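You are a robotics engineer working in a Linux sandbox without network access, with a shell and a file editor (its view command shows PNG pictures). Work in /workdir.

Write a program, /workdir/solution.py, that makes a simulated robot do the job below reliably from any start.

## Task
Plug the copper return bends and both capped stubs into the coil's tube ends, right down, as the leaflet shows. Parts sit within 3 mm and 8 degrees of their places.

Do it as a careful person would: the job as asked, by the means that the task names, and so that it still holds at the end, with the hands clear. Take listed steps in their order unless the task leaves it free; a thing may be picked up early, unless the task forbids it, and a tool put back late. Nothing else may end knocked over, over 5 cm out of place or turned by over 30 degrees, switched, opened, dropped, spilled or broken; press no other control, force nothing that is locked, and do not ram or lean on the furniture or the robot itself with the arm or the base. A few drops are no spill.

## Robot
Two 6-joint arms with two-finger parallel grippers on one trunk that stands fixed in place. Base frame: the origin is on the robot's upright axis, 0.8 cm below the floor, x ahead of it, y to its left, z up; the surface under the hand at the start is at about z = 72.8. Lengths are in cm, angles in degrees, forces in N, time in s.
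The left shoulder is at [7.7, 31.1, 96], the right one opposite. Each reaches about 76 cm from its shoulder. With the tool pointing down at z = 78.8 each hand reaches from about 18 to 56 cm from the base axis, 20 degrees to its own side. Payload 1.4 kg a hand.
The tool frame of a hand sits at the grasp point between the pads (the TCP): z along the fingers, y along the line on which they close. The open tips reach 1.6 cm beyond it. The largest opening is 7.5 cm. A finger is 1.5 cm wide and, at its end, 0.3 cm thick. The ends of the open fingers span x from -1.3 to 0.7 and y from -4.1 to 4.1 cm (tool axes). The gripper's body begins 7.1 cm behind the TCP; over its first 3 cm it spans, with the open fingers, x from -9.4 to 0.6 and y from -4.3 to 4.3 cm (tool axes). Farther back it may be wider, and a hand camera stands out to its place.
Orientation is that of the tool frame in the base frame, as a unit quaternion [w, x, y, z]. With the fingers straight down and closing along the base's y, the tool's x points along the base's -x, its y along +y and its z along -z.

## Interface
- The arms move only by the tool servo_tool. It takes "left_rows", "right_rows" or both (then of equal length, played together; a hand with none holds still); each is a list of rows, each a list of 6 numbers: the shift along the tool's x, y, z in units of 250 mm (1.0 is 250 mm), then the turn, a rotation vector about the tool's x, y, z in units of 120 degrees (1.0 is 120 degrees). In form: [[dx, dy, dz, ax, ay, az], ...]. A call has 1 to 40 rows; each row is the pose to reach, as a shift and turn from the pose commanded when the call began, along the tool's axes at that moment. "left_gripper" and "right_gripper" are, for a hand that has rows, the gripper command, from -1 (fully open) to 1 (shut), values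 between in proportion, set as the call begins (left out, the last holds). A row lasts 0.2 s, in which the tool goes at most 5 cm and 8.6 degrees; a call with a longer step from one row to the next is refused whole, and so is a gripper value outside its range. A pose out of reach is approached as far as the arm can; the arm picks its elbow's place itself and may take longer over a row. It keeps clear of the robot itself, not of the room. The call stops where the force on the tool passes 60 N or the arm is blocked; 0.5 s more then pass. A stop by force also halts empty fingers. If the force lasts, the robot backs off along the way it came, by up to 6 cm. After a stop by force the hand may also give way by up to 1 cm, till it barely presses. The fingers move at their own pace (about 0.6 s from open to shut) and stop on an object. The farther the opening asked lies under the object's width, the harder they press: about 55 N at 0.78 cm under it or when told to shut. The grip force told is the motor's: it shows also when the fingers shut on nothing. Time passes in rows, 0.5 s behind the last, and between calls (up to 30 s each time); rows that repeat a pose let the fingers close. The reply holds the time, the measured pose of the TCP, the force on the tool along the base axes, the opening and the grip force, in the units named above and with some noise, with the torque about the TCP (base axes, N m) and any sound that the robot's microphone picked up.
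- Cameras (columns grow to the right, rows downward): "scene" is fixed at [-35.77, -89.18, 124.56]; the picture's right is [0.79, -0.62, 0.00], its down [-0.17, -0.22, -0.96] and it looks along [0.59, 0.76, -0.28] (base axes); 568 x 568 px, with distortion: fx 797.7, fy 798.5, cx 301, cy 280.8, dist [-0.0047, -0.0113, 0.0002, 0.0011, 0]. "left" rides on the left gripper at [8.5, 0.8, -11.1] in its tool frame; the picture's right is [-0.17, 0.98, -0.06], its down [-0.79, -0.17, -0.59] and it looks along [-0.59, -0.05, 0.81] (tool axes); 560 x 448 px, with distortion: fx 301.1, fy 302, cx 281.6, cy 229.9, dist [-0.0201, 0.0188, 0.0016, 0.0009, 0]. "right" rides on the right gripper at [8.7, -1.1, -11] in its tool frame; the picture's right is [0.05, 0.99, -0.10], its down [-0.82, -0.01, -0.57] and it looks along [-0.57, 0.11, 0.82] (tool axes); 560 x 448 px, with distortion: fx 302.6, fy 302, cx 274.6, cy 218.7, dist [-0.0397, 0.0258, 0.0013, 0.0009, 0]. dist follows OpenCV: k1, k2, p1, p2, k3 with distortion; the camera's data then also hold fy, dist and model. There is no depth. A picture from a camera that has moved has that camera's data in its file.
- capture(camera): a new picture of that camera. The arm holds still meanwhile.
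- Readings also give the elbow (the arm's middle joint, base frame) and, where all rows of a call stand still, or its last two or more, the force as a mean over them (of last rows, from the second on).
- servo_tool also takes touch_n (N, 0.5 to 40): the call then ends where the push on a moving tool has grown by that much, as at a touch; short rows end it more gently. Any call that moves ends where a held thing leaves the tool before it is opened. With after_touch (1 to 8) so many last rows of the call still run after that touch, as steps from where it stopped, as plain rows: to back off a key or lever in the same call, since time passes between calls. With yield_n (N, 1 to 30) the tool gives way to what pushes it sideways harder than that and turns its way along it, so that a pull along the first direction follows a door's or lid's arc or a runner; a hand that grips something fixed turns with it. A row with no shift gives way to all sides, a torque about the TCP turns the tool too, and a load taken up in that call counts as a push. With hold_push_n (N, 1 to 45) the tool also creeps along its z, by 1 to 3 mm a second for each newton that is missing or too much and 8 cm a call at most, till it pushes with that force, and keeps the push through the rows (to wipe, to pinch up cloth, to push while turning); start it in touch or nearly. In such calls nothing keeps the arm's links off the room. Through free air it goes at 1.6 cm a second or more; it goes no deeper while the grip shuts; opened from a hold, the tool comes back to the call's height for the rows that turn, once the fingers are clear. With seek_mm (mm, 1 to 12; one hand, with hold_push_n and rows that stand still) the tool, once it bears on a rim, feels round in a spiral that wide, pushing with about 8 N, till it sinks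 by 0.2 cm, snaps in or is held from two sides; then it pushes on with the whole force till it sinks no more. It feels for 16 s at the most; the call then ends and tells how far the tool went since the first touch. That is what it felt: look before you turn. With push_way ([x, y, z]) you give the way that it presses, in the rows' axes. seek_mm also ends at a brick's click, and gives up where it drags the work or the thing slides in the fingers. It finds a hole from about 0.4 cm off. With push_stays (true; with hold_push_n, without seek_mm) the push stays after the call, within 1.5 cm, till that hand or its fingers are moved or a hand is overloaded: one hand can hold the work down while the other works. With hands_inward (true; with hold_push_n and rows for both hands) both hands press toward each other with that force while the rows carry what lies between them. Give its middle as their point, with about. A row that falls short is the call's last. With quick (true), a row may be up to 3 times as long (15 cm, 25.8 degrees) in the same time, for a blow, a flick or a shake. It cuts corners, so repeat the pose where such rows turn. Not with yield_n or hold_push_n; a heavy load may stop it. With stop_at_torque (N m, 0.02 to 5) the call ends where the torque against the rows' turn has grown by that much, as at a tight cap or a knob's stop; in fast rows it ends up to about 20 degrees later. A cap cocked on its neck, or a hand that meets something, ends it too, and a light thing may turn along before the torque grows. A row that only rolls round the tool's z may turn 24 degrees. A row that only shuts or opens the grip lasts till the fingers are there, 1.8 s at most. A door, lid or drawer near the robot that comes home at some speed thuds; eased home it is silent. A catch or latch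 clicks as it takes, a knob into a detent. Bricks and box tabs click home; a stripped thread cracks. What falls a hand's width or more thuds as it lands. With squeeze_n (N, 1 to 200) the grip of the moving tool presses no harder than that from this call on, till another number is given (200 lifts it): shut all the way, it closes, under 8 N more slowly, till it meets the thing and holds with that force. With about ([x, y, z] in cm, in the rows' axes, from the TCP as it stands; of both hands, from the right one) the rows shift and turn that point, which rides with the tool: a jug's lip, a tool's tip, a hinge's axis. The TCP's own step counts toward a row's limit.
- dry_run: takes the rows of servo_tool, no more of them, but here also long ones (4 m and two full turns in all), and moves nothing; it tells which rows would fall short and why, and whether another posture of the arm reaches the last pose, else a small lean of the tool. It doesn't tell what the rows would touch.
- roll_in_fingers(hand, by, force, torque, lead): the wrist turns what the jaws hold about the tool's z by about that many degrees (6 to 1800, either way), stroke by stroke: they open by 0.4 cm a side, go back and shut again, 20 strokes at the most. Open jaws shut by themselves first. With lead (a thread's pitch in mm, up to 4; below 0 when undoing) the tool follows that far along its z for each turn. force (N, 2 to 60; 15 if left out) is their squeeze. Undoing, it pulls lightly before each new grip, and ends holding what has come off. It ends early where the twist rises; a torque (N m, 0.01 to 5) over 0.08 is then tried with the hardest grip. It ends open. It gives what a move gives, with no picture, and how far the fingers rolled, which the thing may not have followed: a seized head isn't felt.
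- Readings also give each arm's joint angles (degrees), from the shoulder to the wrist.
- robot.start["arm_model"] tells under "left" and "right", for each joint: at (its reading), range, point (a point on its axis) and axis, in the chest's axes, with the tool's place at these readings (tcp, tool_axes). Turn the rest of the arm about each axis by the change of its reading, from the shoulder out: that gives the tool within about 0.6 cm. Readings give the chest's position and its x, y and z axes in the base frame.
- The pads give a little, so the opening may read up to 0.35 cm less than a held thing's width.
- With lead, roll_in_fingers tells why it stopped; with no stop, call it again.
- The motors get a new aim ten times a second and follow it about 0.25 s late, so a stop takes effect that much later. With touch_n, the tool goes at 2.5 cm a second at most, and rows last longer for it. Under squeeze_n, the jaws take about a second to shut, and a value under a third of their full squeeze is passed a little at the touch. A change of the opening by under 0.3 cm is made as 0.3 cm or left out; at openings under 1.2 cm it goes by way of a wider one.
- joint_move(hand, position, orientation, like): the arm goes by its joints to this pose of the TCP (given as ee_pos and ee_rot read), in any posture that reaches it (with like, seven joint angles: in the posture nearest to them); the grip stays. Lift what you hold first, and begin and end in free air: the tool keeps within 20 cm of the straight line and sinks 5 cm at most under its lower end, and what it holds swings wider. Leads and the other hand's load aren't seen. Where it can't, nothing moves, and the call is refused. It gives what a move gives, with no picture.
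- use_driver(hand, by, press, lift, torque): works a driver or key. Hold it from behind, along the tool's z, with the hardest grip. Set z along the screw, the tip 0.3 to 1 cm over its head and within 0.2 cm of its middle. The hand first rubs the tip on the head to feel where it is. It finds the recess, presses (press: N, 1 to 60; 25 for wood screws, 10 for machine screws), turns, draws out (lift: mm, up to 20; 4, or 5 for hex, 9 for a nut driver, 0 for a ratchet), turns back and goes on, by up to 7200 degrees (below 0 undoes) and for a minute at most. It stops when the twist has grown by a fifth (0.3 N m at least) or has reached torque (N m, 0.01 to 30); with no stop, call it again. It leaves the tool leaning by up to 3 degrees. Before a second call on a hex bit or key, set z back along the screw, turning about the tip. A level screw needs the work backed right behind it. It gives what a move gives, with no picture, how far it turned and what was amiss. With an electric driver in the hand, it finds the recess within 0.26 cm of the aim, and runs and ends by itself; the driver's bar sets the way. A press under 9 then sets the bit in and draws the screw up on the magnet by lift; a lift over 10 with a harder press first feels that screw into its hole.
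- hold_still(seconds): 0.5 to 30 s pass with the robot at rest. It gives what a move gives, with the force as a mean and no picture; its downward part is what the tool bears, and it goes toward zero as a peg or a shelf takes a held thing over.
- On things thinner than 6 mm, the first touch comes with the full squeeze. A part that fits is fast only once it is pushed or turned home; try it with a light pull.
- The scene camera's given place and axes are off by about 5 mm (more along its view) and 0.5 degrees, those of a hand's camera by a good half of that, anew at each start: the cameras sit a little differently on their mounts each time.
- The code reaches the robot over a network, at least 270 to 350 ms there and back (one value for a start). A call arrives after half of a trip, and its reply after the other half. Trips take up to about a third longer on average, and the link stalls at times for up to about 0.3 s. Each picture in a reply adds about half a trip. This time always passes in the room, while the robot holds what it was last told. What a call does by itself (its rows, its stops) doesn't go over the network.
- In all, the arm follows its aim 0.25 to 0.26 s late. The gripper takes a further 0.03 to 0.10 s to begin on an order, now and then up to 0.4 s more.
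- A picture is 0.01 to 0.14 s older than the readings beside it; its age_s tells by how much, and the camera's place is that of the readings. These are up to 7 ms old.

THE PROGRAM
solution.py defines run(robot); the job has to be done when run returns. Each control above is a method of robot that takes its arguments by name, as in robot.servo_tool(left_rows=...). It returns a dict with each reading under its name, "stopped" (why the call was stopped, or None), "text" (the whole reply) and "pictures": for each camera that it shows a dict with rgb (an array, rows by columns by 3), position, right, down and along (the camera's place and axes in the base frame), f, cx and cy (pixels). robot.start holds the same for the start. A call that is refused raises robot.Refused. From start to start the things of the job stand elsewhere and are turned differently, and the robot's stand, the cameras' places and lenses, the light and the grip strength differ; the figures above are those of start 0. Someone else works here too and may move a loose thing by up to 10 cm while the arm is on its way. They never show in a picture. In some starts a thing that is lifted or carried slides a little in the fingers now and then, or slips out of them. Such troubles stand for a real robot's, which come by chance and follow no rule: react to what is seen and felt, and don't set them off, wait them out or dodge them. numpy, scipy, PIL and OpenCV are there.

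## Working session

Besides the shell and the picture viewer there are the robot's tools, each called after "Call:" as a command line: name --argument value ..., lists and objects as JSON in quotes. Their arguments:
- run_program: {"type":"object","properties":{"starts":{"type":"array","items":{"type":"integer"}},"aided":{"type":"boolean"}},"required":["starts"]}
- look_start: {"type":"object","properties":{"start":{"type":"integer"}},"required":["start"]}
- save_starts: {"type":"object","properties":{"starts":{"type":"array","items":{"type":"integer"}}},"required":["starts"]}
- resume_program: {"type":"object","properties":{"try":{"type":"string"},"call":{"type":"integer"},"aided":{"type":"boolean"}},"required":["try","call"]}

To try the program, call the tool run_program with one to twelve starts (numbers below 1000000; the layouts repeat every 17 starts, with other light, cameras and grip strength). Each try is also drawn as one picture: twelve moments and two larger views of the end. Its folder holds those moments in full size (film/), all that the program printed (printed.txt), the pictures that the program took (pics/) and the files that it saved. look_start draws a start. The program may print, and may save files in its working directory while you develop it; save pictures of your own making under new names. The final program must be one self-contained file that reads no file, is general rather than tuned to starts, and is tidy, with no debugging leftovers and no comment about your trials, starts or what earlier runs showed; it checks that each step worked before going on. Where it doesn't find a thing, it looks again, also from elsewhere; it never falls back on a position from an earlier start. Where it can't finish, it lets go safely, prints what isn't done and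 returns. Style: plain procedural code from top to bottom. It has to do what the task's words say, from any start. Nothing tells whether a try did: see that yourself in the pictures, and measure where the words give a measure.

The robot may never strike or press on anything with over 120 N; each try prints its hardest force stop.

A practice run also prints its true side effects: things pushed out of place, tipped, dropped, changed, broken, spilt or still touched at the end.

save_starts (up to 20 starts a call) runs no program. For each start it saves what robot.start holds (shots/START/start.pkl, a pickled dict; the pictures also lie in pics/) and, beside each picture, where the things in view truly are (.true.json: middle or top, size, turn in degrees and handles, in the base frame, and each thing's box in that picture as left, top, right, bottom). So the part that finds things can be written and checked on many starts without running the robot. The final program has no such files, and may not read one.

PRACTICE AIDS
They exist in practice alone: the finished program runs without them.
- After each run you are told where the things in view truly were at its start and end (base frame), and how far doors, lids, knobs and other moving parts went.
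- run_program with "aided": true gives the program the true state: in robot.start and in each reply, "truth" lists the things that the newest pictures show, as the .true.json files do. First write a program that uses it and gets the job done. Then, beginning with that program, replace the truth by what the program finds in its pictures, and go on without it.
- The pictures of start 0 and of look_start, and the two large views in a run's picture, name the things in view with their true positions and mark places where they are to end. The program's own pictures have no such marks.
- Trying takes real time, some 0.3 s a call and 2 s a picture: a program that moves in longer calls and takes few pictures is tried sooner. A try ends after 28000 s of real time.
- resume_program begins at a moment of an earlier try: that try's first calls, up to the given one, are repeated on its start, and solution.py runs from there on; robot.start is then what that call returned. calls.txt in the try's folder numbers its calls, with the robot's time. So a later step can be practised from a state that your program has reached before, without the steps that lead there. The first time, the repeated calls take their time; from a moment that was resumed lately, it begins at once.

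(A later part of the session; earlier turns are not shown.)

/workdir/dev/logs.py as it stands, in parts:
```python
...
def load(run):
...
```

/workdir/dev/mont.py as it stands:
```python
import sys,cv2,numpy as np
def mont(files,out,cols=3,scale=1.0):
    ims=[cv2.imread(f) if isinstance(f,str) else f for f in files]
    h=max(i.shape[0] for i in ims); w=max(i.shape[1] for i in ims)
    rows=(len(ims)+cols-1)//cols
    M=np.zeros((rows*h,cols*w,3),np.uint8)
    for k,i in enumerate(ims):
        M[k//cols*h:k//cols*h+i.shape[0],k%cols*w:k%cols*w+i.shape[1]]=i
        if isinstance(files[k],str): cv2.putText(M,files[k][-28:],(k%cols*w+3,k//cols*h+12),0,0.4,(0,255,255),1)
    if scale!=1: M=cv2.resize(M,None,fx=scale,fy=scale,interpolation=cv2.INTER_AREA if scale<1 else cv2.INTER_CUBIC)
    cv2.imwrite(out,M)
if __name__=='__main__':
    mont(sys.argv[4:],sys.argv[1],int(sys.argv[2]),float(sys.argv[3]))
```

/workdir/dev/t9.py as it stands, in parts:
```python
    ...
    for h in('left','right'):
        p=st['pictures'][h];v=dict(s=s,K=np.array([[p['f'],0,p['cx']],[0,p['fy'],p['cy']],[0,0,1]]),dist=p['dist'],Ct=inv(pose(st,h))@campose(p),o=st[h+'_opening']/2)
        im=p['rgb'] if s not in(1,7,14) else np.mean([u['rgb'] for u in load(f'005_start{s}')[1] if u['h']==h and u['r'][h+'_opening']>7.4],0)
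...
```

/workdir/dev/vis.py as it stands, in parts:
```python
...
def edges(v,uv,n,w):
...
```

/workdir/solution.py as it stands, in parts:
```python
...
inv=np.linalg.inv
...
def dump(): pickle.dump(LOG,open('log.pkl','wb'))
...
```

```bash
cd /workdir; mkdir -p src
cat > src/a_base.py <<'E'
"""Plugs the return bends and the capped stubs into the evaporator coil.

All places are kept in the coil's frame: the origin lies amid the rims of the tube ends, x points to the back row,
y to the left and z up.  Its unit is 1/3.6 of the tube pitch, about a centimetre.  Each arm learns from its own
pictures of the coil where that frame is, how large the unit is and how far its joints are off.
"""
import cv2
import numpy as np
from numpy.linalg import inv, norm, solve
from scipy import ndimage
from scipy.spatial.transform import Rotation

# ---------------------------------------------------------------- shapes and figures

PITCH, CUP_RADIUS, CUP_HEIGHT = 3.6, 0.77, 1.51
HOLES = np.array([[row * PITCH * 3 ** 0.5 / 4, (3.5 - row / 4 - i) * PITCH, 0] for row in (-1, 1) for i in range(8)])
TUBE, LEG, APEX, SEAT = 0.52, 1.38, 3.18, 1.1
BENCH, BOARD, RACK = -13.4, -12.5, -11.5
BOXES = np.array([[(-3.5, -15.6, BOARD), (3.5, 15.6, -CUP_HEIGHT)],          # finned block
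                  [(-3.9, -16.4, BOARD), (3.9, 16.4, -4.2)],                 # its end brackets
                  [(-4.8, -16.4, BOARD), (4.8, 16.4, BOARD + 0.6)],          # its foot
                  [(-15.1, -28.3, BENCH), (5.6, 28.3, BOARD)],               # job board
                  [(-14.0, 19.3, BOARD), (4.5, 26.8, RACK)],                 # racks
                  [(-14.0, -26.8, BOARD), (4.5, -19.3, RACK)]])
COPPER, YELLOW, BLUE, PLAIN = range(4)
PROFILES = {                                                                 # from, to, radius, radius, colour
    "yellow": [(0, 1.0, TUBE, TUBE, COPPER), (1.0, 2.5, TUBE, 0.6, PLAIN), (2.5, 4.7, 0.87, 0.87, COPPER),
               (4.7, 5.5, 0.87, 0.4, PLAIN), (5.5, 7.0, 0.55, 0.55, YELLOW)],
    "blue": [(0, 1.0, TUBE, TUBE, COPPER), (1.0, 1.6, 0.62, 0.62, PLAIN), (1.6, 4.3, 0.62, 0.62, COPPER),
             (4.3, 5.6, 1.15, 1.15, PLAIN), (5.6, 7.0, 0.95, 0.95, BLUE)]}
FINGER = np.array([(0.80, 2.21, -5.40), (0.68, 0.74, -1.59), (0.65, 0.16, 1.60),       # outline, y from the pad
                   (-0.35, -0.05, 1.11), (-1.72, -0.03, -0.28), (-4.57, 0.16, -3.51)])
JOINTS = [0, 1, 3, 4, 5, 6]
STIFFNESS = np.array([80, 80, 80, 10, 10, 10.0])                             # N m / rad
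FRICTION = np.radians([0.3, 1.3, 1.0, 0.85, 0.8, 0.7])
BACKLASH = np.radians([0.3, 0.1, 0.05, 0.1, 0.17, 0.17])
DOWN = np.diag([-1.0, 1, -1])


class Setback(Exception):
    """A step did not work out."""


# ---------------------------------------------------------------- poses

def unit(v):
    return v / (norm(v, axis=-1, keepdims=True) + 1e-12)


def spin(vector):
    return cv2.Rodrigues(np.asarray(vector, float))[0]


def turn(axis, degrees):
    return spin(np.eye(3)["xyz".index(axis)] * np.radians(degrees))


def frame(rotation=np.eye(3), place=(0, 0, 0)):
    pose = np.eye(4)
    pose[:3, :3], pose[:3, 3] = rotation, place
    return pose


def squared(matrix):
    u, _, v = np.linalg.svd(matrix)
    return u @ v


def carry(pose, points):
    return np.asarray(points) @ pose[:3, :3].T + pose[:3, 3]


def gap(pose, other):
    """The shift and rotation vector that lead from other to pose."""
    return np.r_[pose[:3, 3] - other[:3, 3], Rotation.from_matrix(pose[:3, :3] @ other[:3, :3].T).as_rotvec()]


def moved(pose, by):
    """The pose after a shift and, if six numbers are given, a rotation about its own origin."""
    return frame(spin(by[3:]) @ pose[:3, :3] if len(by) > 3 else pose[:3, :3], pose[:3, 3] + by[:3])


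def spread(shift, degrees):
    return np.diag(np.r_[np.broadcast_to(shift, 3), np.broadcast_to(np.radians(degrees), 3)] ** 2)


# ---------------------------------------------------------------- the arms' kinematics

def read_pose(reply, side):
    w, x, y, z = reply[side + "_ee_rot"]
    return frame(Rotation.from_quat([x, y, z, w]).as_matrix(), reply[side + "_ee_pos"])


def camera_pose(picture):
    return frame(squared(np.c_[picture["right"], picture["down"], picture["along"]]), picture["position"])


def make_arm(robot, side):
    start = robot.start
    model = start["arm_model"][side]
    chest = frame(squared(np.array(start["chest axes"]).T), start["chest position"])
    at = np.radians(model["at"])[JOINTS]
    tool = chest @ frame(squared(np.array(model["tool_axes"]).T), model["tcp"])
    picture = start["pictures"].get(side) or robot.capture(camera=side)["pictures"][side]
    mount = inv(tool) @ camera_pose(picture)
    return dict(robot=robot, side=side, sign=1 if side == "left" else -1, at=at, tool=tool,
                range=np.radians(model["range"])[JOINTS], points=carry(chest, np.array(model["point"])[JOINTS]),
                axes=unit(np.array(model["axis"])[JOINTS] @ chest[:3, :3].T), told_mount=mount, mount=mount,
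                command=at.copy(), joints=at.copy(), play=np.zeros(6), friction=FRICTION.copy(),
                opening=start[side + "_opening"], held=None, fix=np.zeros(6), sightings=[], fingers_seen=False,
                errors=np.r_[50, 0, 85.5, 0, 0, 0, 1, np.zeros(5), 0.08, 0.05, 0.45, 1, 1, 1])


def forward(arm, joints):
    """The tool's pose in the base frame, its Jacobian and a point of each joint."""
    rotation, shift = np.eye(3), np.zeros(3)
    axes, points = np.empty((6, 3)), np.empty((6, 3))
    for i, change in enumerate(joints - arm["at"]):
        axes[i], points[i] = rotation @ arm["axes"][i], rotation @ arm["points"][i] + shift
        rotation = rotation @ spin(arm["axes"][i] * change)
        shift = points[i] - rotation @ arm["points"][i]
    pose = frame(rotation, shift) @ arm["tool"]
    lever = pose[:3, 3] - points
    swing = axes[:, [1, 2, 0]] * lever[:, [2, 0, 1]] - axes[:, [2, 0, 1]] * lever[:, [1, 2, 0]]
    return pose, np.vstack([swing.T, axes.T]), points


def link_angles(arm, joints, play, errors):
    """Where the links truly stand: the readings with their offsets, the sag under weight and the gears' play."""
    pose, jacobian, points = forward(arm, joints)
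    centres = np.array([(points[1] + points[2]) / 2, (points[2] + points[3]) / 2, carry(pose, [-4.5, 0, -13])])
    outward = np.array([jacobian[4, 1], -jacobian[3, 1], 0])
    weights = np.array([0.13, 0.09, 0.14])
    torque = np.array([weights[i:] @ ((centres[i:] - points[i + 1]) @ outward) for i in range(3)])
    slack = BACKLASH * play * np.r_[errors[15], 1, 1, 1, errors[16:18]]
    return joints + np.radians(np.r_[0, errors[7:12]] + np.r_[0, errors[12:15] * torque, 0, 0]) + slack


def to_coil(errors, pose):
    pose = inv(frame(spin(np.radians(errors[3:6])), errors[:3])) @ pose
    return frame(pose[:3, :3], pose[:3, 3] / errors[6])


def to_base(errors, pose):
    return frame(spin(np.radians(errors[3:6])), errors[:3]) @ frame(pose[:3, :3], pose[:3, 3] * errors[6])


def tool_at(arm, joints, play=0.0):
    return to_coil(arm["errors"], forward(arm, link_angles(arm, joints, play, arm["errors"]))[0])


def tool_pose(arm):
    """The tool's pose now, corrected by the last picture."""
    return moved(tool_at(arm, arm["joints"], arm["play"]), arm["fix"])


def coil_jacobian(arm, joints):
    errors = arm["errors"]
    jacobian, back = forward(arm, link_angles(arm, joints, 0.0, errors))[1], spin(-np.radians(errors[3:6]))
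    return np.vstack([back @ jacobian[:3] / errors[6], back @ jacobian[3:]])


def camera_mount(arm):
    return frame(arm["mount"][:3, :3], arm["mount"][:3, 3] / arm["errors"][6])


def inverse(arm, pose, joints=None):
    """Joint angles for a pose in the base frame, limits aside; None if there are none."""
    if joints is None:
        wrist = carry(pose, [-4.5, 0, -16.5]) - arm["points"][0]
        joints = np.r_[np.arctan2(wrist[1], wrist[0]) * arm["axes"][0, 2], np.radians([35, 75, 40, 90, 0])]
        rest, jacobian, _ = forward(arm, joints)
        joints[5] = gap(pose, rest)[3:] @ jacobian[3:, 5]
    weight = np.array([1, 1, 1, 20, 20, 20.0])
    for _ in range(14):
        now, jacobian, _ = forward(arm, joints)
        miss = gap(pose, now) * weight
        if norm(miss) < 2e-3:
            return joints
        jacobian = jacobian * weight[:, None]
        step = solve(jacobian.T @ jacobian + 0.05 * np.eye(6), jacobian.T @ miss)
        joints = joints + step * min(1, 0.6 / np.abs(step).max())
    return None


def leeway(arm, joints):
    """Degrees to the nearest joint limit or to a stretched elbow."""
    return np.degrees(min((joints - arm["range"][:, 0]).min(), (arm["range"][:, 1] - joints).min(),
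                          joints[2] - 0.3, 1.35 - abs(joints[4] - np.pi / 2)))


def reach(arm, pose, near=None, margin=5.0):
    """The readings at which the tool truly has this pose in the coil's frame; None if out of reach."""
    links = inverse(arm, to_base(arm["errors"], pose), near)
    if links is None:
        return None
    joints = 2 * links - link_angles(arm, links, 0.0, arm["errors"])
    return joints if leeway(arm, joints) > margin else None


def note_joints(arm, joints):
    change = joints - arm["joints"]
    arm["play"] = np.clip(arm["play"] - change / BACKLASH, -1, 1)
    arm["fix"] = arm["fix"] * np.exp(-(norm(change) / 0.5) ** 2)
    arm["joints"] = joints


def note_reply(arm, reply):
    joints = np.radians(reply[arm["side"] + "_joint angles"])[JOINTS]
    pose, jacobian, _ = forward(arm, joints)
    weight = np.array([100, 100, 100, 900, 900, 900.0])
    jacobian, miss = jacobian * weight[:, None], gap(read_pose(reply, arm["side"]), pose) * weight
    note_joints(arm, joints + solve(jacobian.T @ jacobian + 1200 ** 2 * np.eye(6), jacobian.T @ miss))
    arm["opening"] = reply[arm["side"] + "_opening"]


def pose_doubt(arm):
    """Covariance of the tool's pose as reckoned from the joints."""
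    jacobian = coil_jacobian(arm, arm["joints"]) * np.radians([0.14, 0.08, 0.08, 0.15, 0.2, 0.2])
    return jacobian @ jacobian.T + spread(0.06, 0.15)


def calibrate(arm):
    """Fits the coil's place and size and the joints' errors to all sightings of the coil."""
    mean = np.r_[50, 0, 85.5, 0, 0, 0, 1.02, np.zeros(5), 0.08, 0.05, 0.45, 1, 1, 1]
    width = np.r_[30, 30, 1.5, 0.3, 0.3, 30, 0.05, 1.2, 1.2, 3, 3, 3, 0.04, 0.06, 0.3, 0.3, 0.5, 0.5]

    def misses(errors):
        rows = []
        for seen in arm["sightings"]:
            pose = forward(arm, link_angles(arm, seen["joints"], seen["play"], errors))[0] @ arm["mount"]
            rows.append(seen["weight"] @ gap(seen["tool"], to_coil(errors, pose) @ inv(seen["mount"])))
        return np.array(rows)

    errors = arm["errors"]
    for round_ in range(4):
        miss = misses(errors)
        slope = np.array([(misses(errors + 1e-4 * e) - miss).ravel() / 1e-4 for e in np.eye(len(errors))]).T
        trust = np.repeat(1 / (1 + (miss ** 2).mean(1) / 6 * (round_ > 1)), 6)
        errors = errors - solve(slope.T @ (slope * trust[:, None]) + np.diag(width ** -2.0),
                                slope.T @ (trust * miss.ravel()) + (errors - mean) / width ** 2)
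    arm["errors"], arm["fix"] = errors, np.zeros(6)
    return np.sqrt((misses(errors) ** 2).mean(1))

E
cat > src/b_vision.py <<'E'

# ---------------------------------------------------------------- models of the copper parts

def ring(centre, axis, radius, count):
    across = unit(np.cross(axis, [1, 0, 0]))
    angles = np.arange(count)[:, None] * 2 * np.pi / count
    outward = np.cos(angles) * across + np.sin(angles) * np.cross(axis, across)
    return centre + radius * outward, outward


def make_shape(pieces):
    """A shape from round pieces: (one end, other end, their radii, colour, which of the ends show a rim)."""
    hulls, sides, rims, balls = [], [], [], []
    for a, b, radius_a, radius_b, colour, ends in pieces:
        a, b = np.array(a, float), np.array(b, float)
        axis, count = unit(b - a), max(1, round(norm(b - a) / 0.3))
        hulls.append(np.vstack([ring(a, axis, radius_a, 12)[0], ring(b, axis, radius_b, 12)[0]]))
        for t in (np.arange(count) + 0.5) / count:
            balls.append(np.r_[a + t * (b - a), radius_a + t * (radius_b - radius_a), colour])
            if colour != PLAIN:
                sides.append(np.r_[balls[-1][:4], axis, colour])
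        for end in ends:
            points, outward = ring((a, b)[end], axis, (radius_a, radius_b)[end], 16)
            rims.append(np.c_[points, outward, np.cross(axis, outward), np.full(16, colour)])
    return dict(hulls=np.array(hulls), sides=np.array(sides), rims=np.vstack(rims), balls=np.array(balls))


def bend_shape():
    arc = [(0, PITCH / 2 * np.cos(a), LEG + PITCH / 2 * np.sin(a)) for a in np.linspace(0, np.pi, 21)]
    pieces = [(a, b, TUBE, TUBE, COPPER, ()) for a, b in zip(arc, arc[1:])]
    for y in (-PITCH / 2, PITCH / 2):
        pieces += [((0, y, 0), (0, y, 0.9), TUBE, TUBE, COPPER, (0,)), ((0, y, 0.9), (0, y, LEG), 0.6, 0.6, PLAIN, ())]
    return make_shape(pieces)


def stub_shape(kind):
    return make_shape([((0, 0, a), (0, 0, b), ra, rb, colour, (0,) if a == 0 else (1,) * (colour in (YELLOW, BLUE)))
                       for a, b, ra, rb, colour in PROFILES[kind]])


SHAPES = dict(bend=bend_shape(), yellow=stub_shape("yellow"), blue=stub_shape("blue"),
              cups=make_shape([(h - [0, 0, CUP_HEIGHT], h, CUP_RADIUS, CUP_RADIUS, COPPER, (0, 1)) for h in HOLES]))
CUPS = dict(kind="cups", pose=np.eye(4))


def outline(shape, eye):
    """Points that may lie on the silhouette, each with its outward and its running direction and its colour."""
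    sides = shape["sides"]
    centre, radius, axis = sides[:, :3], sides[:, 3:4], sides[:, 4:7]
    sight = eye - centre
    across = sight - axis * (sight * axis).sum(1, keepdims=True)
    lean = np.minimum(1, radius / norm(across, axis=1, keepdims=True))
    found = [shape["rims"]]
    for sign in (-1, 1):
        outward = lean * unit(across) + sign * np.sqrt(1 - lean ** 2) * np.cross(axis, unit(across))
        found.append(np.c_[centre + radius * outward, outward, axis, sides[:, 7]][lean[:, 0] < 0.7])
    return np.vstack(found)


# ---------------------------------------------------------------- pictures

def project(view, camera, points):
    local = (points - camera[:3, 3]) @ camera[:3, :3]
    depth = np.maximum(local[..., 2], 0.5)
    x, y = local[..., 0] / depth, local[..., 1] / depth
    fx, fy, cx, cy, k1, k2, p1, p2 = view["lens"]
    r2 = np.minimum(x * x + y * y, 2.5)
    gain, xy = 1 + k1 * r2 + k2 * r2 * r2, np.clip(x * y, -1.3, 1.3)
    return np.stack([fx * (x * gain + 2 * p1 * xy + p2 * (r2 + 2 * np.minimum(x * x, r2))) + cx,
                     fy * (y * gain + 2 * p2 * xy + p1 * (r2 + 2 * np.minimum(y * y, r2))) + cy], -1)


def sample(image, pixels):
    """The image's values at any array of pixel places; 0 outside of it."""
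    flat = np.asarray(pixels, np.float32).reshape(-1, 2)
    grid = np.vstack([flat, np.zeros((-len(flat) % 512 + 512, 2), np.float32)]).reshape(-1, 512, 2)
    values = cv2.remap(image, np.clip(grid, -9, 9999), None, cv2.INTER_LINEAR)
    return values.reshape((-1,) + image.shape[2:])[:len(flat)].reshape(pixels.shape[:-1] + image.shape[2:])


def paint(mask, hulls):
    for pixels in hulls:
        cv2.fillConvexPoly(mask, cv2.convexHull(np.int32(np.clip(pixels, -3000, 3000) * 8)), 1, shift=3)
    return mask


def finger(opening, sign):
    return (FINGER + [0, opening / 2, 0]) * [1, sign, 1]


def hand_mask(arm, view):
    half = view["opening"] / 2 + 2.6
    solids = [np.array([(x, y, z) for x in (0.8, -9.4) for y in (-half, half) for z in (-5.4, -13)])]
    for sign in (-1, 1):
        points = finger(view["opening"], sign)
        solids += [points[1:5], np.vstack([points[[0, 1, 4, 5]], [(-9.4, sign * view["opening"] / 2, -6.3)]])]
    return paint(np.zeros(view["rgb"].shape[:2], np.float32), [project(view, arm["mount"], s) for s in solids])


def develop(arm, view):
    """Balances the colours on the grey fingers and works out how coppery, yellow and blue each pixel is."""
    hand = hand_mask(arm, view)
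    view["hand"] = cv2.dilate(hand, np.ones((3, 3) if arm["fingers_seen"] else (21, 21), np.uint8))
    image = view["rgb"].astype(np.float32)
    grey = cv2.blur(image, (5, 5))[cv2.erode(hand, np.ones((21, 21), np.uint8)) > 0] + 1
    image /= np.float32(np.median(grey / grey[:, 1:2], 0))
    view["light"] = cv2.GaussianBlur(128 * (image / 128) ** 2.2, (0, 0), 0.6)
    red, green, blue = np.moveaxis(np.log(cv2.GaussianBlur(image, (0, 0), 0.8) + 8), -1, 0)
    warm = np.clip((green - blue + 0.04) / 0.1, 0, 1)
    view["tones"] = np.dstack([np.clip(red - green, 0.05, 0.65) * warm / 0.5,
                               np.clip(green - blue - 1.5 * np.abs(red - green - 0.1) - 0.25, 0, 0.6) / 0.5,
                               np.clip(blue - green - 0.15, 0, 0.5) / 0.4])


def snap(arm):
    """Takes a picture with the arm's camera."""
    picture = arm["robot"].capture(camera=arm["side"])["pictures"][arm["side"]]
    joints = inverse(arm, camera_pose(picture) @ inv(arm["told_mount"]), arm["joints"])
    if joints is not None:
        note_joints(arm, joints)
    lens = np.r_[picture["f"], picture.get("fy", picture["f"]), picture["cx"], picture["cy"],
                 picture.get("dist", np.zeros(4))[:4]]
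    view = dict(rgb=np.asarray(picture["rgb"]), lens=lens, opening=arm["opening"], joints=arm["joints"],
                play=arm["play"], camera=tool_pose(arm) @ camera_mount(arm))
    develop(arm, view)
    return view


def hidden(eye, points):
    """Which points the coil, the board or a rack hides from the eye."""
    ray = points - eye
    ray = np.where(np.abs(ray) < 1e-6, 1e-6, ray)
    result = np.zeros(points.shape[:-1], bool)
    for low, high in BOXES:
        a, b = (low - eye) / ray, (high - [0, 0, 0.15] - eye) / ray
        enter, leave = np.minimum(a, b).max(-1), np.maximum(a, b).min(-1)
        result |= (enter < leave) & (enter < 1) & (leave > 0)
    return result


def cover(view, things):
    mask = np.zeros_like(view["hand"])
    for thing in things:
        camera = inv(thing["pose"]) @ view["camera"]
        hulls = SHAPES[thing["kind"]]["hulls"]
        paint(mask, project(view, camera, hulls[((hulls - camera[:3, 3]) @ camera[:3, 2]).min(1) > 2]))
    return mask


def summit(values, index):
    """Climbs each row of values from index to its peak: the peak's place and its height (0 at the row's end)."""
    rows, last = np.arange(len(index)), values.shape[1] - 2
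    for _ in range(2):
        index = np.clip(index, 1, last)
        index = index - 1 + np.argmax([values[rows, index + d] for d in (-1, 0, 1)], 0)
    inside = (index >= 1) & (index <= last)
    index = np.clip(index, 1, last)
    a, b, c = (values[rows, index + d] for d in (-1, 0, 1))
    return index + np.clip(0.5 * (a - c) / (a - 2 * b + c - 1e-6), -1, 1), b * inside


def silhouette(view, kind, camera, others):
    """The visible silhouette: points of the shape, their pixels, outward directions in the picture and colours."""
    edge = outline(SHAPES[kind], camera[:3, 3])
    edge = edge[~hidden(view["camera"][:3, 3], carry(view["camera"] @ inv(camera), edge[:, :3])) | (kind == "cups")]
    points = edge[:, :3]
    pixels = project(view, camera, points)
    normal = unit(project(view, camera, points + 0.01 * edge[:, 6:9]) - pixels)[:, ::-1] * [1, -1]
    normal *= np.sign(((project(view, camera, points + 0.01 * edge[:, 3:6]) - pixels) * normal).sum(1))[:, None]
    free = 1 - np.maximum(view["hand"], others)
    outside = free * (1 - cover(dict(view, camera=camera), [dict(kind=kind, pose=np.eye(4))]))
    good = (sample(outside, pixels + 1.8 * normal) > 0.6) & (sample(outside, pixels + 3.5 * normal) > 0.9)
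    good &= sample(1 - view["hand"], pixels - 2.5 * normal) > 0.9
    good &= (points - camera[:3, 3]) @ camera[:3, 2] > 4
    return points[good], pixels[good], normal[good], edge[good, 9].astype(int)


def find_edges(view, pixels, normal, colour, width):
    """How far along each normal the part's colour ends, and how clearly."""
    steps = np.arange(-width - 3, width + 3.01, 0.5)
    line, aside = pixels[:, None] + steps[:, None] * normal[:, None], (normal[:, ::-1] * [1, -1])[:, None]
    light = sum(sample(view["light"], line + k * aside) for k in (-1, 0, 1)) / 3
    tone = ndimage.uniform_filter1d(sample(view["tones"], line)[np.arange(len(line)), :, colour], 5, axis=1)
    contrast = np.clip((tone[:, 2:-10] - tone[:, 10:-2] - 0.04) / 0.35, 0, 1)
    change = light[:, 7:-5] - light[:, 5:-7]
    tint = (change * np.array([(-1, 0.5, 0.5), (-0.5, -0.5, 1), (0.7, 0.3, -1)])[colour][:, None]).sum(-1)
    strength = np.sqrt(0.3 * change.mean(-1) ** 2 + np.maximum(tint, 0) ** 2)
    place, height = summit(strength, (np.sqrt(strength) * contrast).argmax(1))
    return place / 2 - width, contrast[np.arange(len(line)), np.int32(place + 0.5)] * np.clip(height / 3, 0, 1)


def fit(views, kind, cameras, doubt, others, widths):
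    """Lays a shape's silhouette on its edges.

    cameras(x) gives each view's camera in the shape's frame for six unknowns x, whose covariance is doubt.
    Gives x, what the pictures tell of it, the share of the silhouette that was met and its length in points.
    """
    x, told, share, count = np.zeros(6), np.zeros((6, 6)), 0.0, 0
    for width in widths:
        slopes, misses, weights = [], [], []
        nudged = [cameras(x + 1e-4 * e) for e in np.eye(6)]
        for i, (view, camera) in enumerate(zip(views, cameras(x))):
            points, pixels, normal, colour = silhouette(view, kind, camera, others[i])
            if len(points) > 3:
                miss, weight = find_edges(view, pixels, normal, colour, width)
                slopes.append(np.array([((project(view, c[i], points) - pixels) * normal).sum(1) for c in nudged]).T)
                misses.append(miss)
                weights.append(weight)
        if not slopes:
            return np.zeros(6), np.zeros((6, 6)), 0.0, 0
        slope, miss, weight = np.vstack(slopes) / 1e-4, np.concatenate(misses), np.concatenate(weights)
        step, noise = np.zeros(6), 0.3 * width
        for scale in (2, 1.4, 1):
            trust = weight / (1 + ((miss - slope @ step) / (noise * scale)) ** 2) / noise ** 2
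            told = slope.T @ (slope * trust[:, None])
            step = solve(told + inv(doubt), slope.T @ (trust * miss) - solve(doubt, x))
        x, count = x + step, len(miss)
        share = np.mean((weight > 0.15) & (np.abs(miss - slope @ step) < 1.0))
    return x, told, share, count


def sight_coil(arm, view, things=(), guess=None):
    """Corrects the tool's pose by the tube ends in view.  A guess stands in for an arm not yet calibrated."""
    mount, reckoned, doubt = camera_mount(arm), tool_at(arm, view["joints"], view["play"]), pose_doubt(arm)
    start = moved(reckoned, arm["fix"]) if guess is None else guess @ inv(mount)
    view["camera"] = start @ mount
    x, told, share, count = fit([view], "cups", lambda x: [moved(start, x) @ mount],
                                3 * doubt if guess is None else spread(2, 5), [cover(view, things)], (8, 5, 3, 2, 2))
    if share < 0.55 or count < 40:
        return None
    tool = moved(start, x)
    view["camera"], arm["fix"] = tool @ mount, gap(tool, reckoned)
    weight = np.linalg.cholesky(inv(inv(told + inv(spread(2, 5))) * 3 + doubt)).T
    return dict(joints=view["joints"], play=view["play"], tool=tool, mount=mount, weight=weight, share=share,
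                count=count)


def ring_tone(view, camera, hole):
    """How yellow and how blue the plate is round a tube end."""
    points = ring(HOLES[hole] - [0, 0, CUP_HEIGHT], np.array([0, 0, 1.0]), 1.05, 24)[0]
    return np.percentile(sample(view["tones"], project(view, camera, points)), 75, axis=0)[1:]


def search_coil(view):
    """Looks all over the picture for the pattern of tube ends; gives the camera's rough pose against it."""
    copper = np.clip(view["tones"][..., COPPER] * 2 - 0.5, 0, 1) * (1 - view["hand"])
    cell, best = 0.25, (0, None, None, None)
    x, y = np.meshgrid(np.arange(-25, 25, cell), np.arange(-48, 48, cell), indexing="ij")
    for yaw in range(-24, 25, 3):
        plane = np.stack([x, y, np.full_like(x, -CUP_HEIGHT / 2)], -1) @ turn("z", yaw).T
        top = sample(copper, project(view, view["camera"], plane))
        spots = np.minimum(cv2.GaussianBlur(top, (0, 0), 1.8) - cv2.GaussianBlur(top, (0, 0), 6), 0.4)
        for size in np.arange(0.8, 1.25, 0.025):
            score = sum(spots[10 + i:i - 10, 70 + j:j - 70] for i, j in np.int32(np.round(HOLES[:, :2] * size / cell)))
            i, j = np.unravel_index(score.argmax(), score.shape)
            if score[i, j] > best[0]:
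                best = (score[i, j], plane[i + 10, j + 70], yaw, size)
    score, place, yaw, size = best
    blobs = cv2.morphologyEx(np.uint8(copper > 0.5), cv2.MORPH_CLOSE, np.ones((3, 3), np.uint8))
    centres = np.array([(c.min(0) + c.max(0))[0] / 2 for c in
                        cv2.findContours(blobs, cv2.RETR_EXTERNAL, cv2.CHAIN_APPROX_NONE)[0] if len(c) > 18])
    if score < 3.5 or len(centres) < 6:
        return None
    eye = view["camera"][:3, 3]
    start = inv(frame(turn("z", yaw), eye + (place - eye) / size + [0, 0, CUP_HEIGHT / 2])) @ view["camera"]
    x, middles, firm = np.zeros(6), HOLES - [0, 0, CUP_HEIGHT / 2], inv(spread(1.5, 2))
    for width in (7, 6, 5, 4, 3, 2, 2, 2):
        pixels, *nudged = [project(view, moved(np.eye(4), x + 1e-4 * e) @ start, middles)
                           for e in np.vstack([np.zeros(6), np.eye(6)])]
        miss = centres[norm(centres - pixels[:, None], axis=2).argmin(1)] - pixels
        trust = np.repeat((1 + (norm(miss, axis=1) / width) ** 2) ** -2.0, 2)
        slope = np.array([(p - pixels).ravel() / 1e-4 for p in nudged]).T
        x = x + solve(slope.T @ (slope * trust[:, None]) + firm, slope.T @ (trust * miss.ravel()) - firm @ x)
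    return moved(np.eye(4), x) @ start


def sight_fingers(arm, views):
    """Finds how the camera truly sits on the hand from the fingers, which alone stay sharp in a mean of views."""
    view, told = views[0], arm["told_mount"]
    mean = np.float32(np.mean([v["rgb"] for v in views], 0))
    light = cv2.GaussianBlur(128 * (mean / 128) ** 2.2, (0, 0), 0.6)
    soft = cv2.GaussianBlur(np.log(mean + 10), (0, 0), 1.2)
    edge = []
    for sign in (-1, 1):
        corners = finger(view["opening"], sign)
        for a, b, count in zip(corners, corners[1:], (12, 10, 2, 6, 8)):
            edge += [np.r_[a + t * (b - a), sign * (b - a)] for t in (np.arange(count) + 0.5) / count]
    points, along = np.array(edge)[:, :3], np.array(edge)[:, 3:]
    normal = unit(project(view, told, points + 0.01 * along) - project(view, told, points))[:, ::-1] * [-1, 1]
    shifts = np.mgrid[-0.9:0.91:0.09, -0.9:0.91:0.09, -1.6:1.21:0.2].reshape(3, -1).T
    pixels = project(view, told, points - (shifts @ told[:3, :3].T)[:, None])
    contrast = norm(sample(soft, pixels + 1.5 * normal) - sample(soft, pixels - 1.5 * normal), axis=2)
    x, firm = np.r_[shifts[np.minimum(contrast, 0.6).mean(1).argmax()], 0, 0, 0], inv(spread((0.3, 0.3, 0.5), 0.2))
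    for width in (4, 3, 2, 2):
        pixels, *nudged = [project(view, told @ moved(np.eye(4), x + 1e-4 * e), points)
                           for e in np.vstack([np.zeros(6), np.eye(6)])]
        line = sample(light, pixels[:, None] + np.arange(-width - 1, width + 1.01, 0.5)[:, None] * normal[:, None])
        strength = norm(line[:, 2:] - line[:, :-2], axis=2)
        place, height = summit(strength, (strength / (line[:, 1:-1].mean(-1) + 10)).argmax(1))
        miss = place / 2 - width - 0.5
        trust = np.clip(height / 8, 0, 1) / (1 + (miss / (0.25 * width)) ** 2) / 0.7 ** 2
        slope = np.array([((p - pixels) * normal).sum(1) / 1e-4 for p in nudged]).T
        x = x + solve(slope.T @ (slope * trust[:, None]) + firm, slope.T @ (trust * miss) - firm @ x)
    if np.median(np.abs(miss)) < 0.7:
        arm["mount"], arm["fingers_seen"] = told @ moved(np.eye(4), x), True

E
cat > dev/fake.py <<'E'
import pickle,sys,glob,os
import numpy as np,cv2
from mont import mont
np.set_printoptions(precision=2,suppress=True,linewidth=200)
for _f in sorted(glob.glob('src/*.py')): exec(compile(open(_f).read(),_f,'exec'))
class Fake:
    Refused=Exception
    def __init__(s,L): s.start=L[0][2];s.L=L;s.i=0
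    def capture(s,camera): return s.L[s.i][2]
def truth_parts(start):
    T={}
    for s in (start%17,start%17+17,start):
      for f in glob.glob(f'shots/{s}/pics/*.true.json'):
        for t in json.load(open(f))['things']: T[(t['name'],)+tuple(np.round(np.array(t['centre'])/3))]=t
    return list(T.values())
import json
E
cat > dev/t10.py <<'E'
from fake import *
import time
out={}
for s in(1,7,14):
  L=pickle.load(open(f'runs/005_start{s}/log.pkl','rb'));rb=Fake(L)
  for h in('left','right'):
    arm=make_arm(rb,h);V=[];n=0;o=''
    for i,(nm,k,r,q,t) in enumerate(L):
        rb.i=i
        if nm=='servo_tool': note_reply(arm,r)
        if nm=='capture' and k['camera']==h:
            v=snap(arm);n+=1;V.append(v)
            if n<=18:
                if n%3: continue
                g=search_coil(v);sg=g is not None and sight_coil(arm,v,guess=g)
                if sg: arm['sightings'].append(sg);e=calibrate(arm)
                if n==18: sight_fingers(arm,V[::3]);e=calibrate(arm);print(s,h,arm['errors'],e,arm['fingers_seen'])
            else:
                arm['fix']*=0;sg=sight_coil(arm,v);o+=' %.2f/%.2f'%(norm(arm['fix'][:3]),sg['share']) if sg else ' -'
    print(o);out[s,h]=V[-8:]
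pickle.dump(out,open('v/views.pkl','wb'))
E
time OMP_NUM_THREADS=1 python3 dev/t10.py
```

```text
1 left [48.92  3.29 86.83 -0.05  0.2  -3.24  1.02 -1.44 -1.13  1.32  0.89  1.14  0.06  0.03  0.33  0.86  1.03  1.05] [ 0.8   0.28  1.59 11.31  0.6  10.4 ] True
 0.34/0.89 0.51/0.86 0.15/0.88 0.12/0.82 0.49/0.86 0.33/0.84 0.11/0.88 0.31/0.80 0.34/0.83 0.16/0.81 0.08/0.81 0.23/0.84 0.39/0.82 0.31/0.81 0.20/0.76 0.12/0.78 0.28/0.88 0.19/0.80 0.12/0.81 0.27/0.85 0.31/0.83 0.35/0.87 0.24/0.78 0.14/0.79 - - - 0.46/0.87 0.27/0.55 0.47/0.83 0.48/0.82 -
1 right [47.08  2.65 86.19  0.14  0.2  -3.08  1.02 -0.4  -0.69  4.76  0.57 -2.71  0.07  0.04  0.4   0.91  1.04  0.93] [ 0.41  0.35  0.84  0.4   0.19 27.53] True
 0.03/0.91 0.38/0.91 0.59/0.96 0.07/0.88 0.04/0.85 0.12/0.91 0.18/0.83 0.71/0.80 0.08/0.84 0.23/0.85 0.05/0.80 0.09/0.82 0.14/0.80 0.32/0.84 0.13/0.84 0.16/0.90 0.08/0.84 0.06/0.82 0.13/0.85 0.12/0.85 0.11/0.86 0.11/0.91 - - - - - - - -
7 left [52.15 -0.6  87.03 -0.12  0.24  0.79  1.04 -1.3   0.25 -0.8   1.77  3.68  0.05  0.06  0.45  1.21  0.98  0.99] [ 0.69  0.25  0.25  0.45 11.16] True
 0.10/0.90 0.81/0.88 0.42/0.89 0.18/0.85 0.75/0.87 0.12/0.87 0.27/0.91 0.62/0.93 0.84/0.90 0.37/0.91 0.67/0.90 0.63/0.91 0.16/0.91 0.52/0.90 0.62/0.88 0.30/0.88 0.41/0.86 0.77/0.85 0.56/0.89 0.34/0.89 0.63/0.88 0.52/0.89 0.32/0.84 0.64/0.88 0.30/0.91 0.37/0.79 - - - 0.41/0.85 0.49/0.75 -
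7 right [50.99 -0.46 86.83  0.19  0.23  0.74  1.02 -0.25 -0.45  0.05 -1.81  4.84  0.07  0.04  0.34  0.8   0.97  0.77] [0.33 0.37 0.44 0.54 0.4  0.64] True
 0.12/0.89 0.09/0.90 0.15/0.90 0.08/0.86 0.02/0.89 0.07/0.89 0.11/0.88 0.05/0.92 0.07/0.92 0.11/0.93 0.08/0.89 0.12/0.89 0.15/0.89 0.05/0.89 0.18/0.91 0.03/0.89 0.15/0.85 0.04/0.86 0.15/0.92 0.09/0.91 0.23/0.85 0.13/0.89 0.19/0.86 0.23/0.85 0.09/0.84 - 0.07/0.96 0.08/0.92 0.06/0.92 0.06/0.92 0.08/0.92 0.08/0.93
14 left [45.19 17.66 84.79 -0.15  0.14  4.56  0.99 -1.23  0.57  0.6  -0.81 -3.07  0.07  0.06  0.55  0.73  1.02  1.14] [0.59 0.35 0.2  0.46 0.46 0.5 ] True
 0.15/0.91 0.04/0.82 0.10/0.90 0.08/0.87 0.19/0.89 0.03/0.80 0.04/0.83 0.20/0.79 0.21/0.77 0.16/0.94 0.09/0.84 0.24/0.83 0.13/0.93 0.15/0.92 0.15/0.84 0.19/0.88 0.27/0.93 0.11/0.93 0.12/0.86 0.05/0.85 0.16/0.86 0.06/0.85 0.06/0.85 0.06/0.89 - 0.12/0.70 - 0.07/0.66 0.11/0.67 0.04/0.70 0.07/0.75 -
14 right [45.5  17.96 85.02  0.07  0.1   5.59  0.98 -0.27 -0.52  0.96 -0.19  0.93  0.08  0.04  0.35  0.74  0.87  0.95] [0.57 0.35 0.37 0.49 0.54 0.47] True
 0.07/0.93 0.46/0.91 0.30/0.91 0.16/0.86 0.13/0.82 0.19/0.85 0.14/0.89 0.02/0.90 0.11/0.86 0.18/0.90 0.31/0.87 0.29/0.88 0.29/0.87 0.50/0.84 0.25/0.89 0.05/0.87 0.10/0.87 0.23/0.90 0.13/0.80 0.15/0.84 0.33/0.91 0.18/0.91 - 0.32/0.90 - - - - -
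real	0m16.905s
user	0m15.403s
sys	0m1.355s
```

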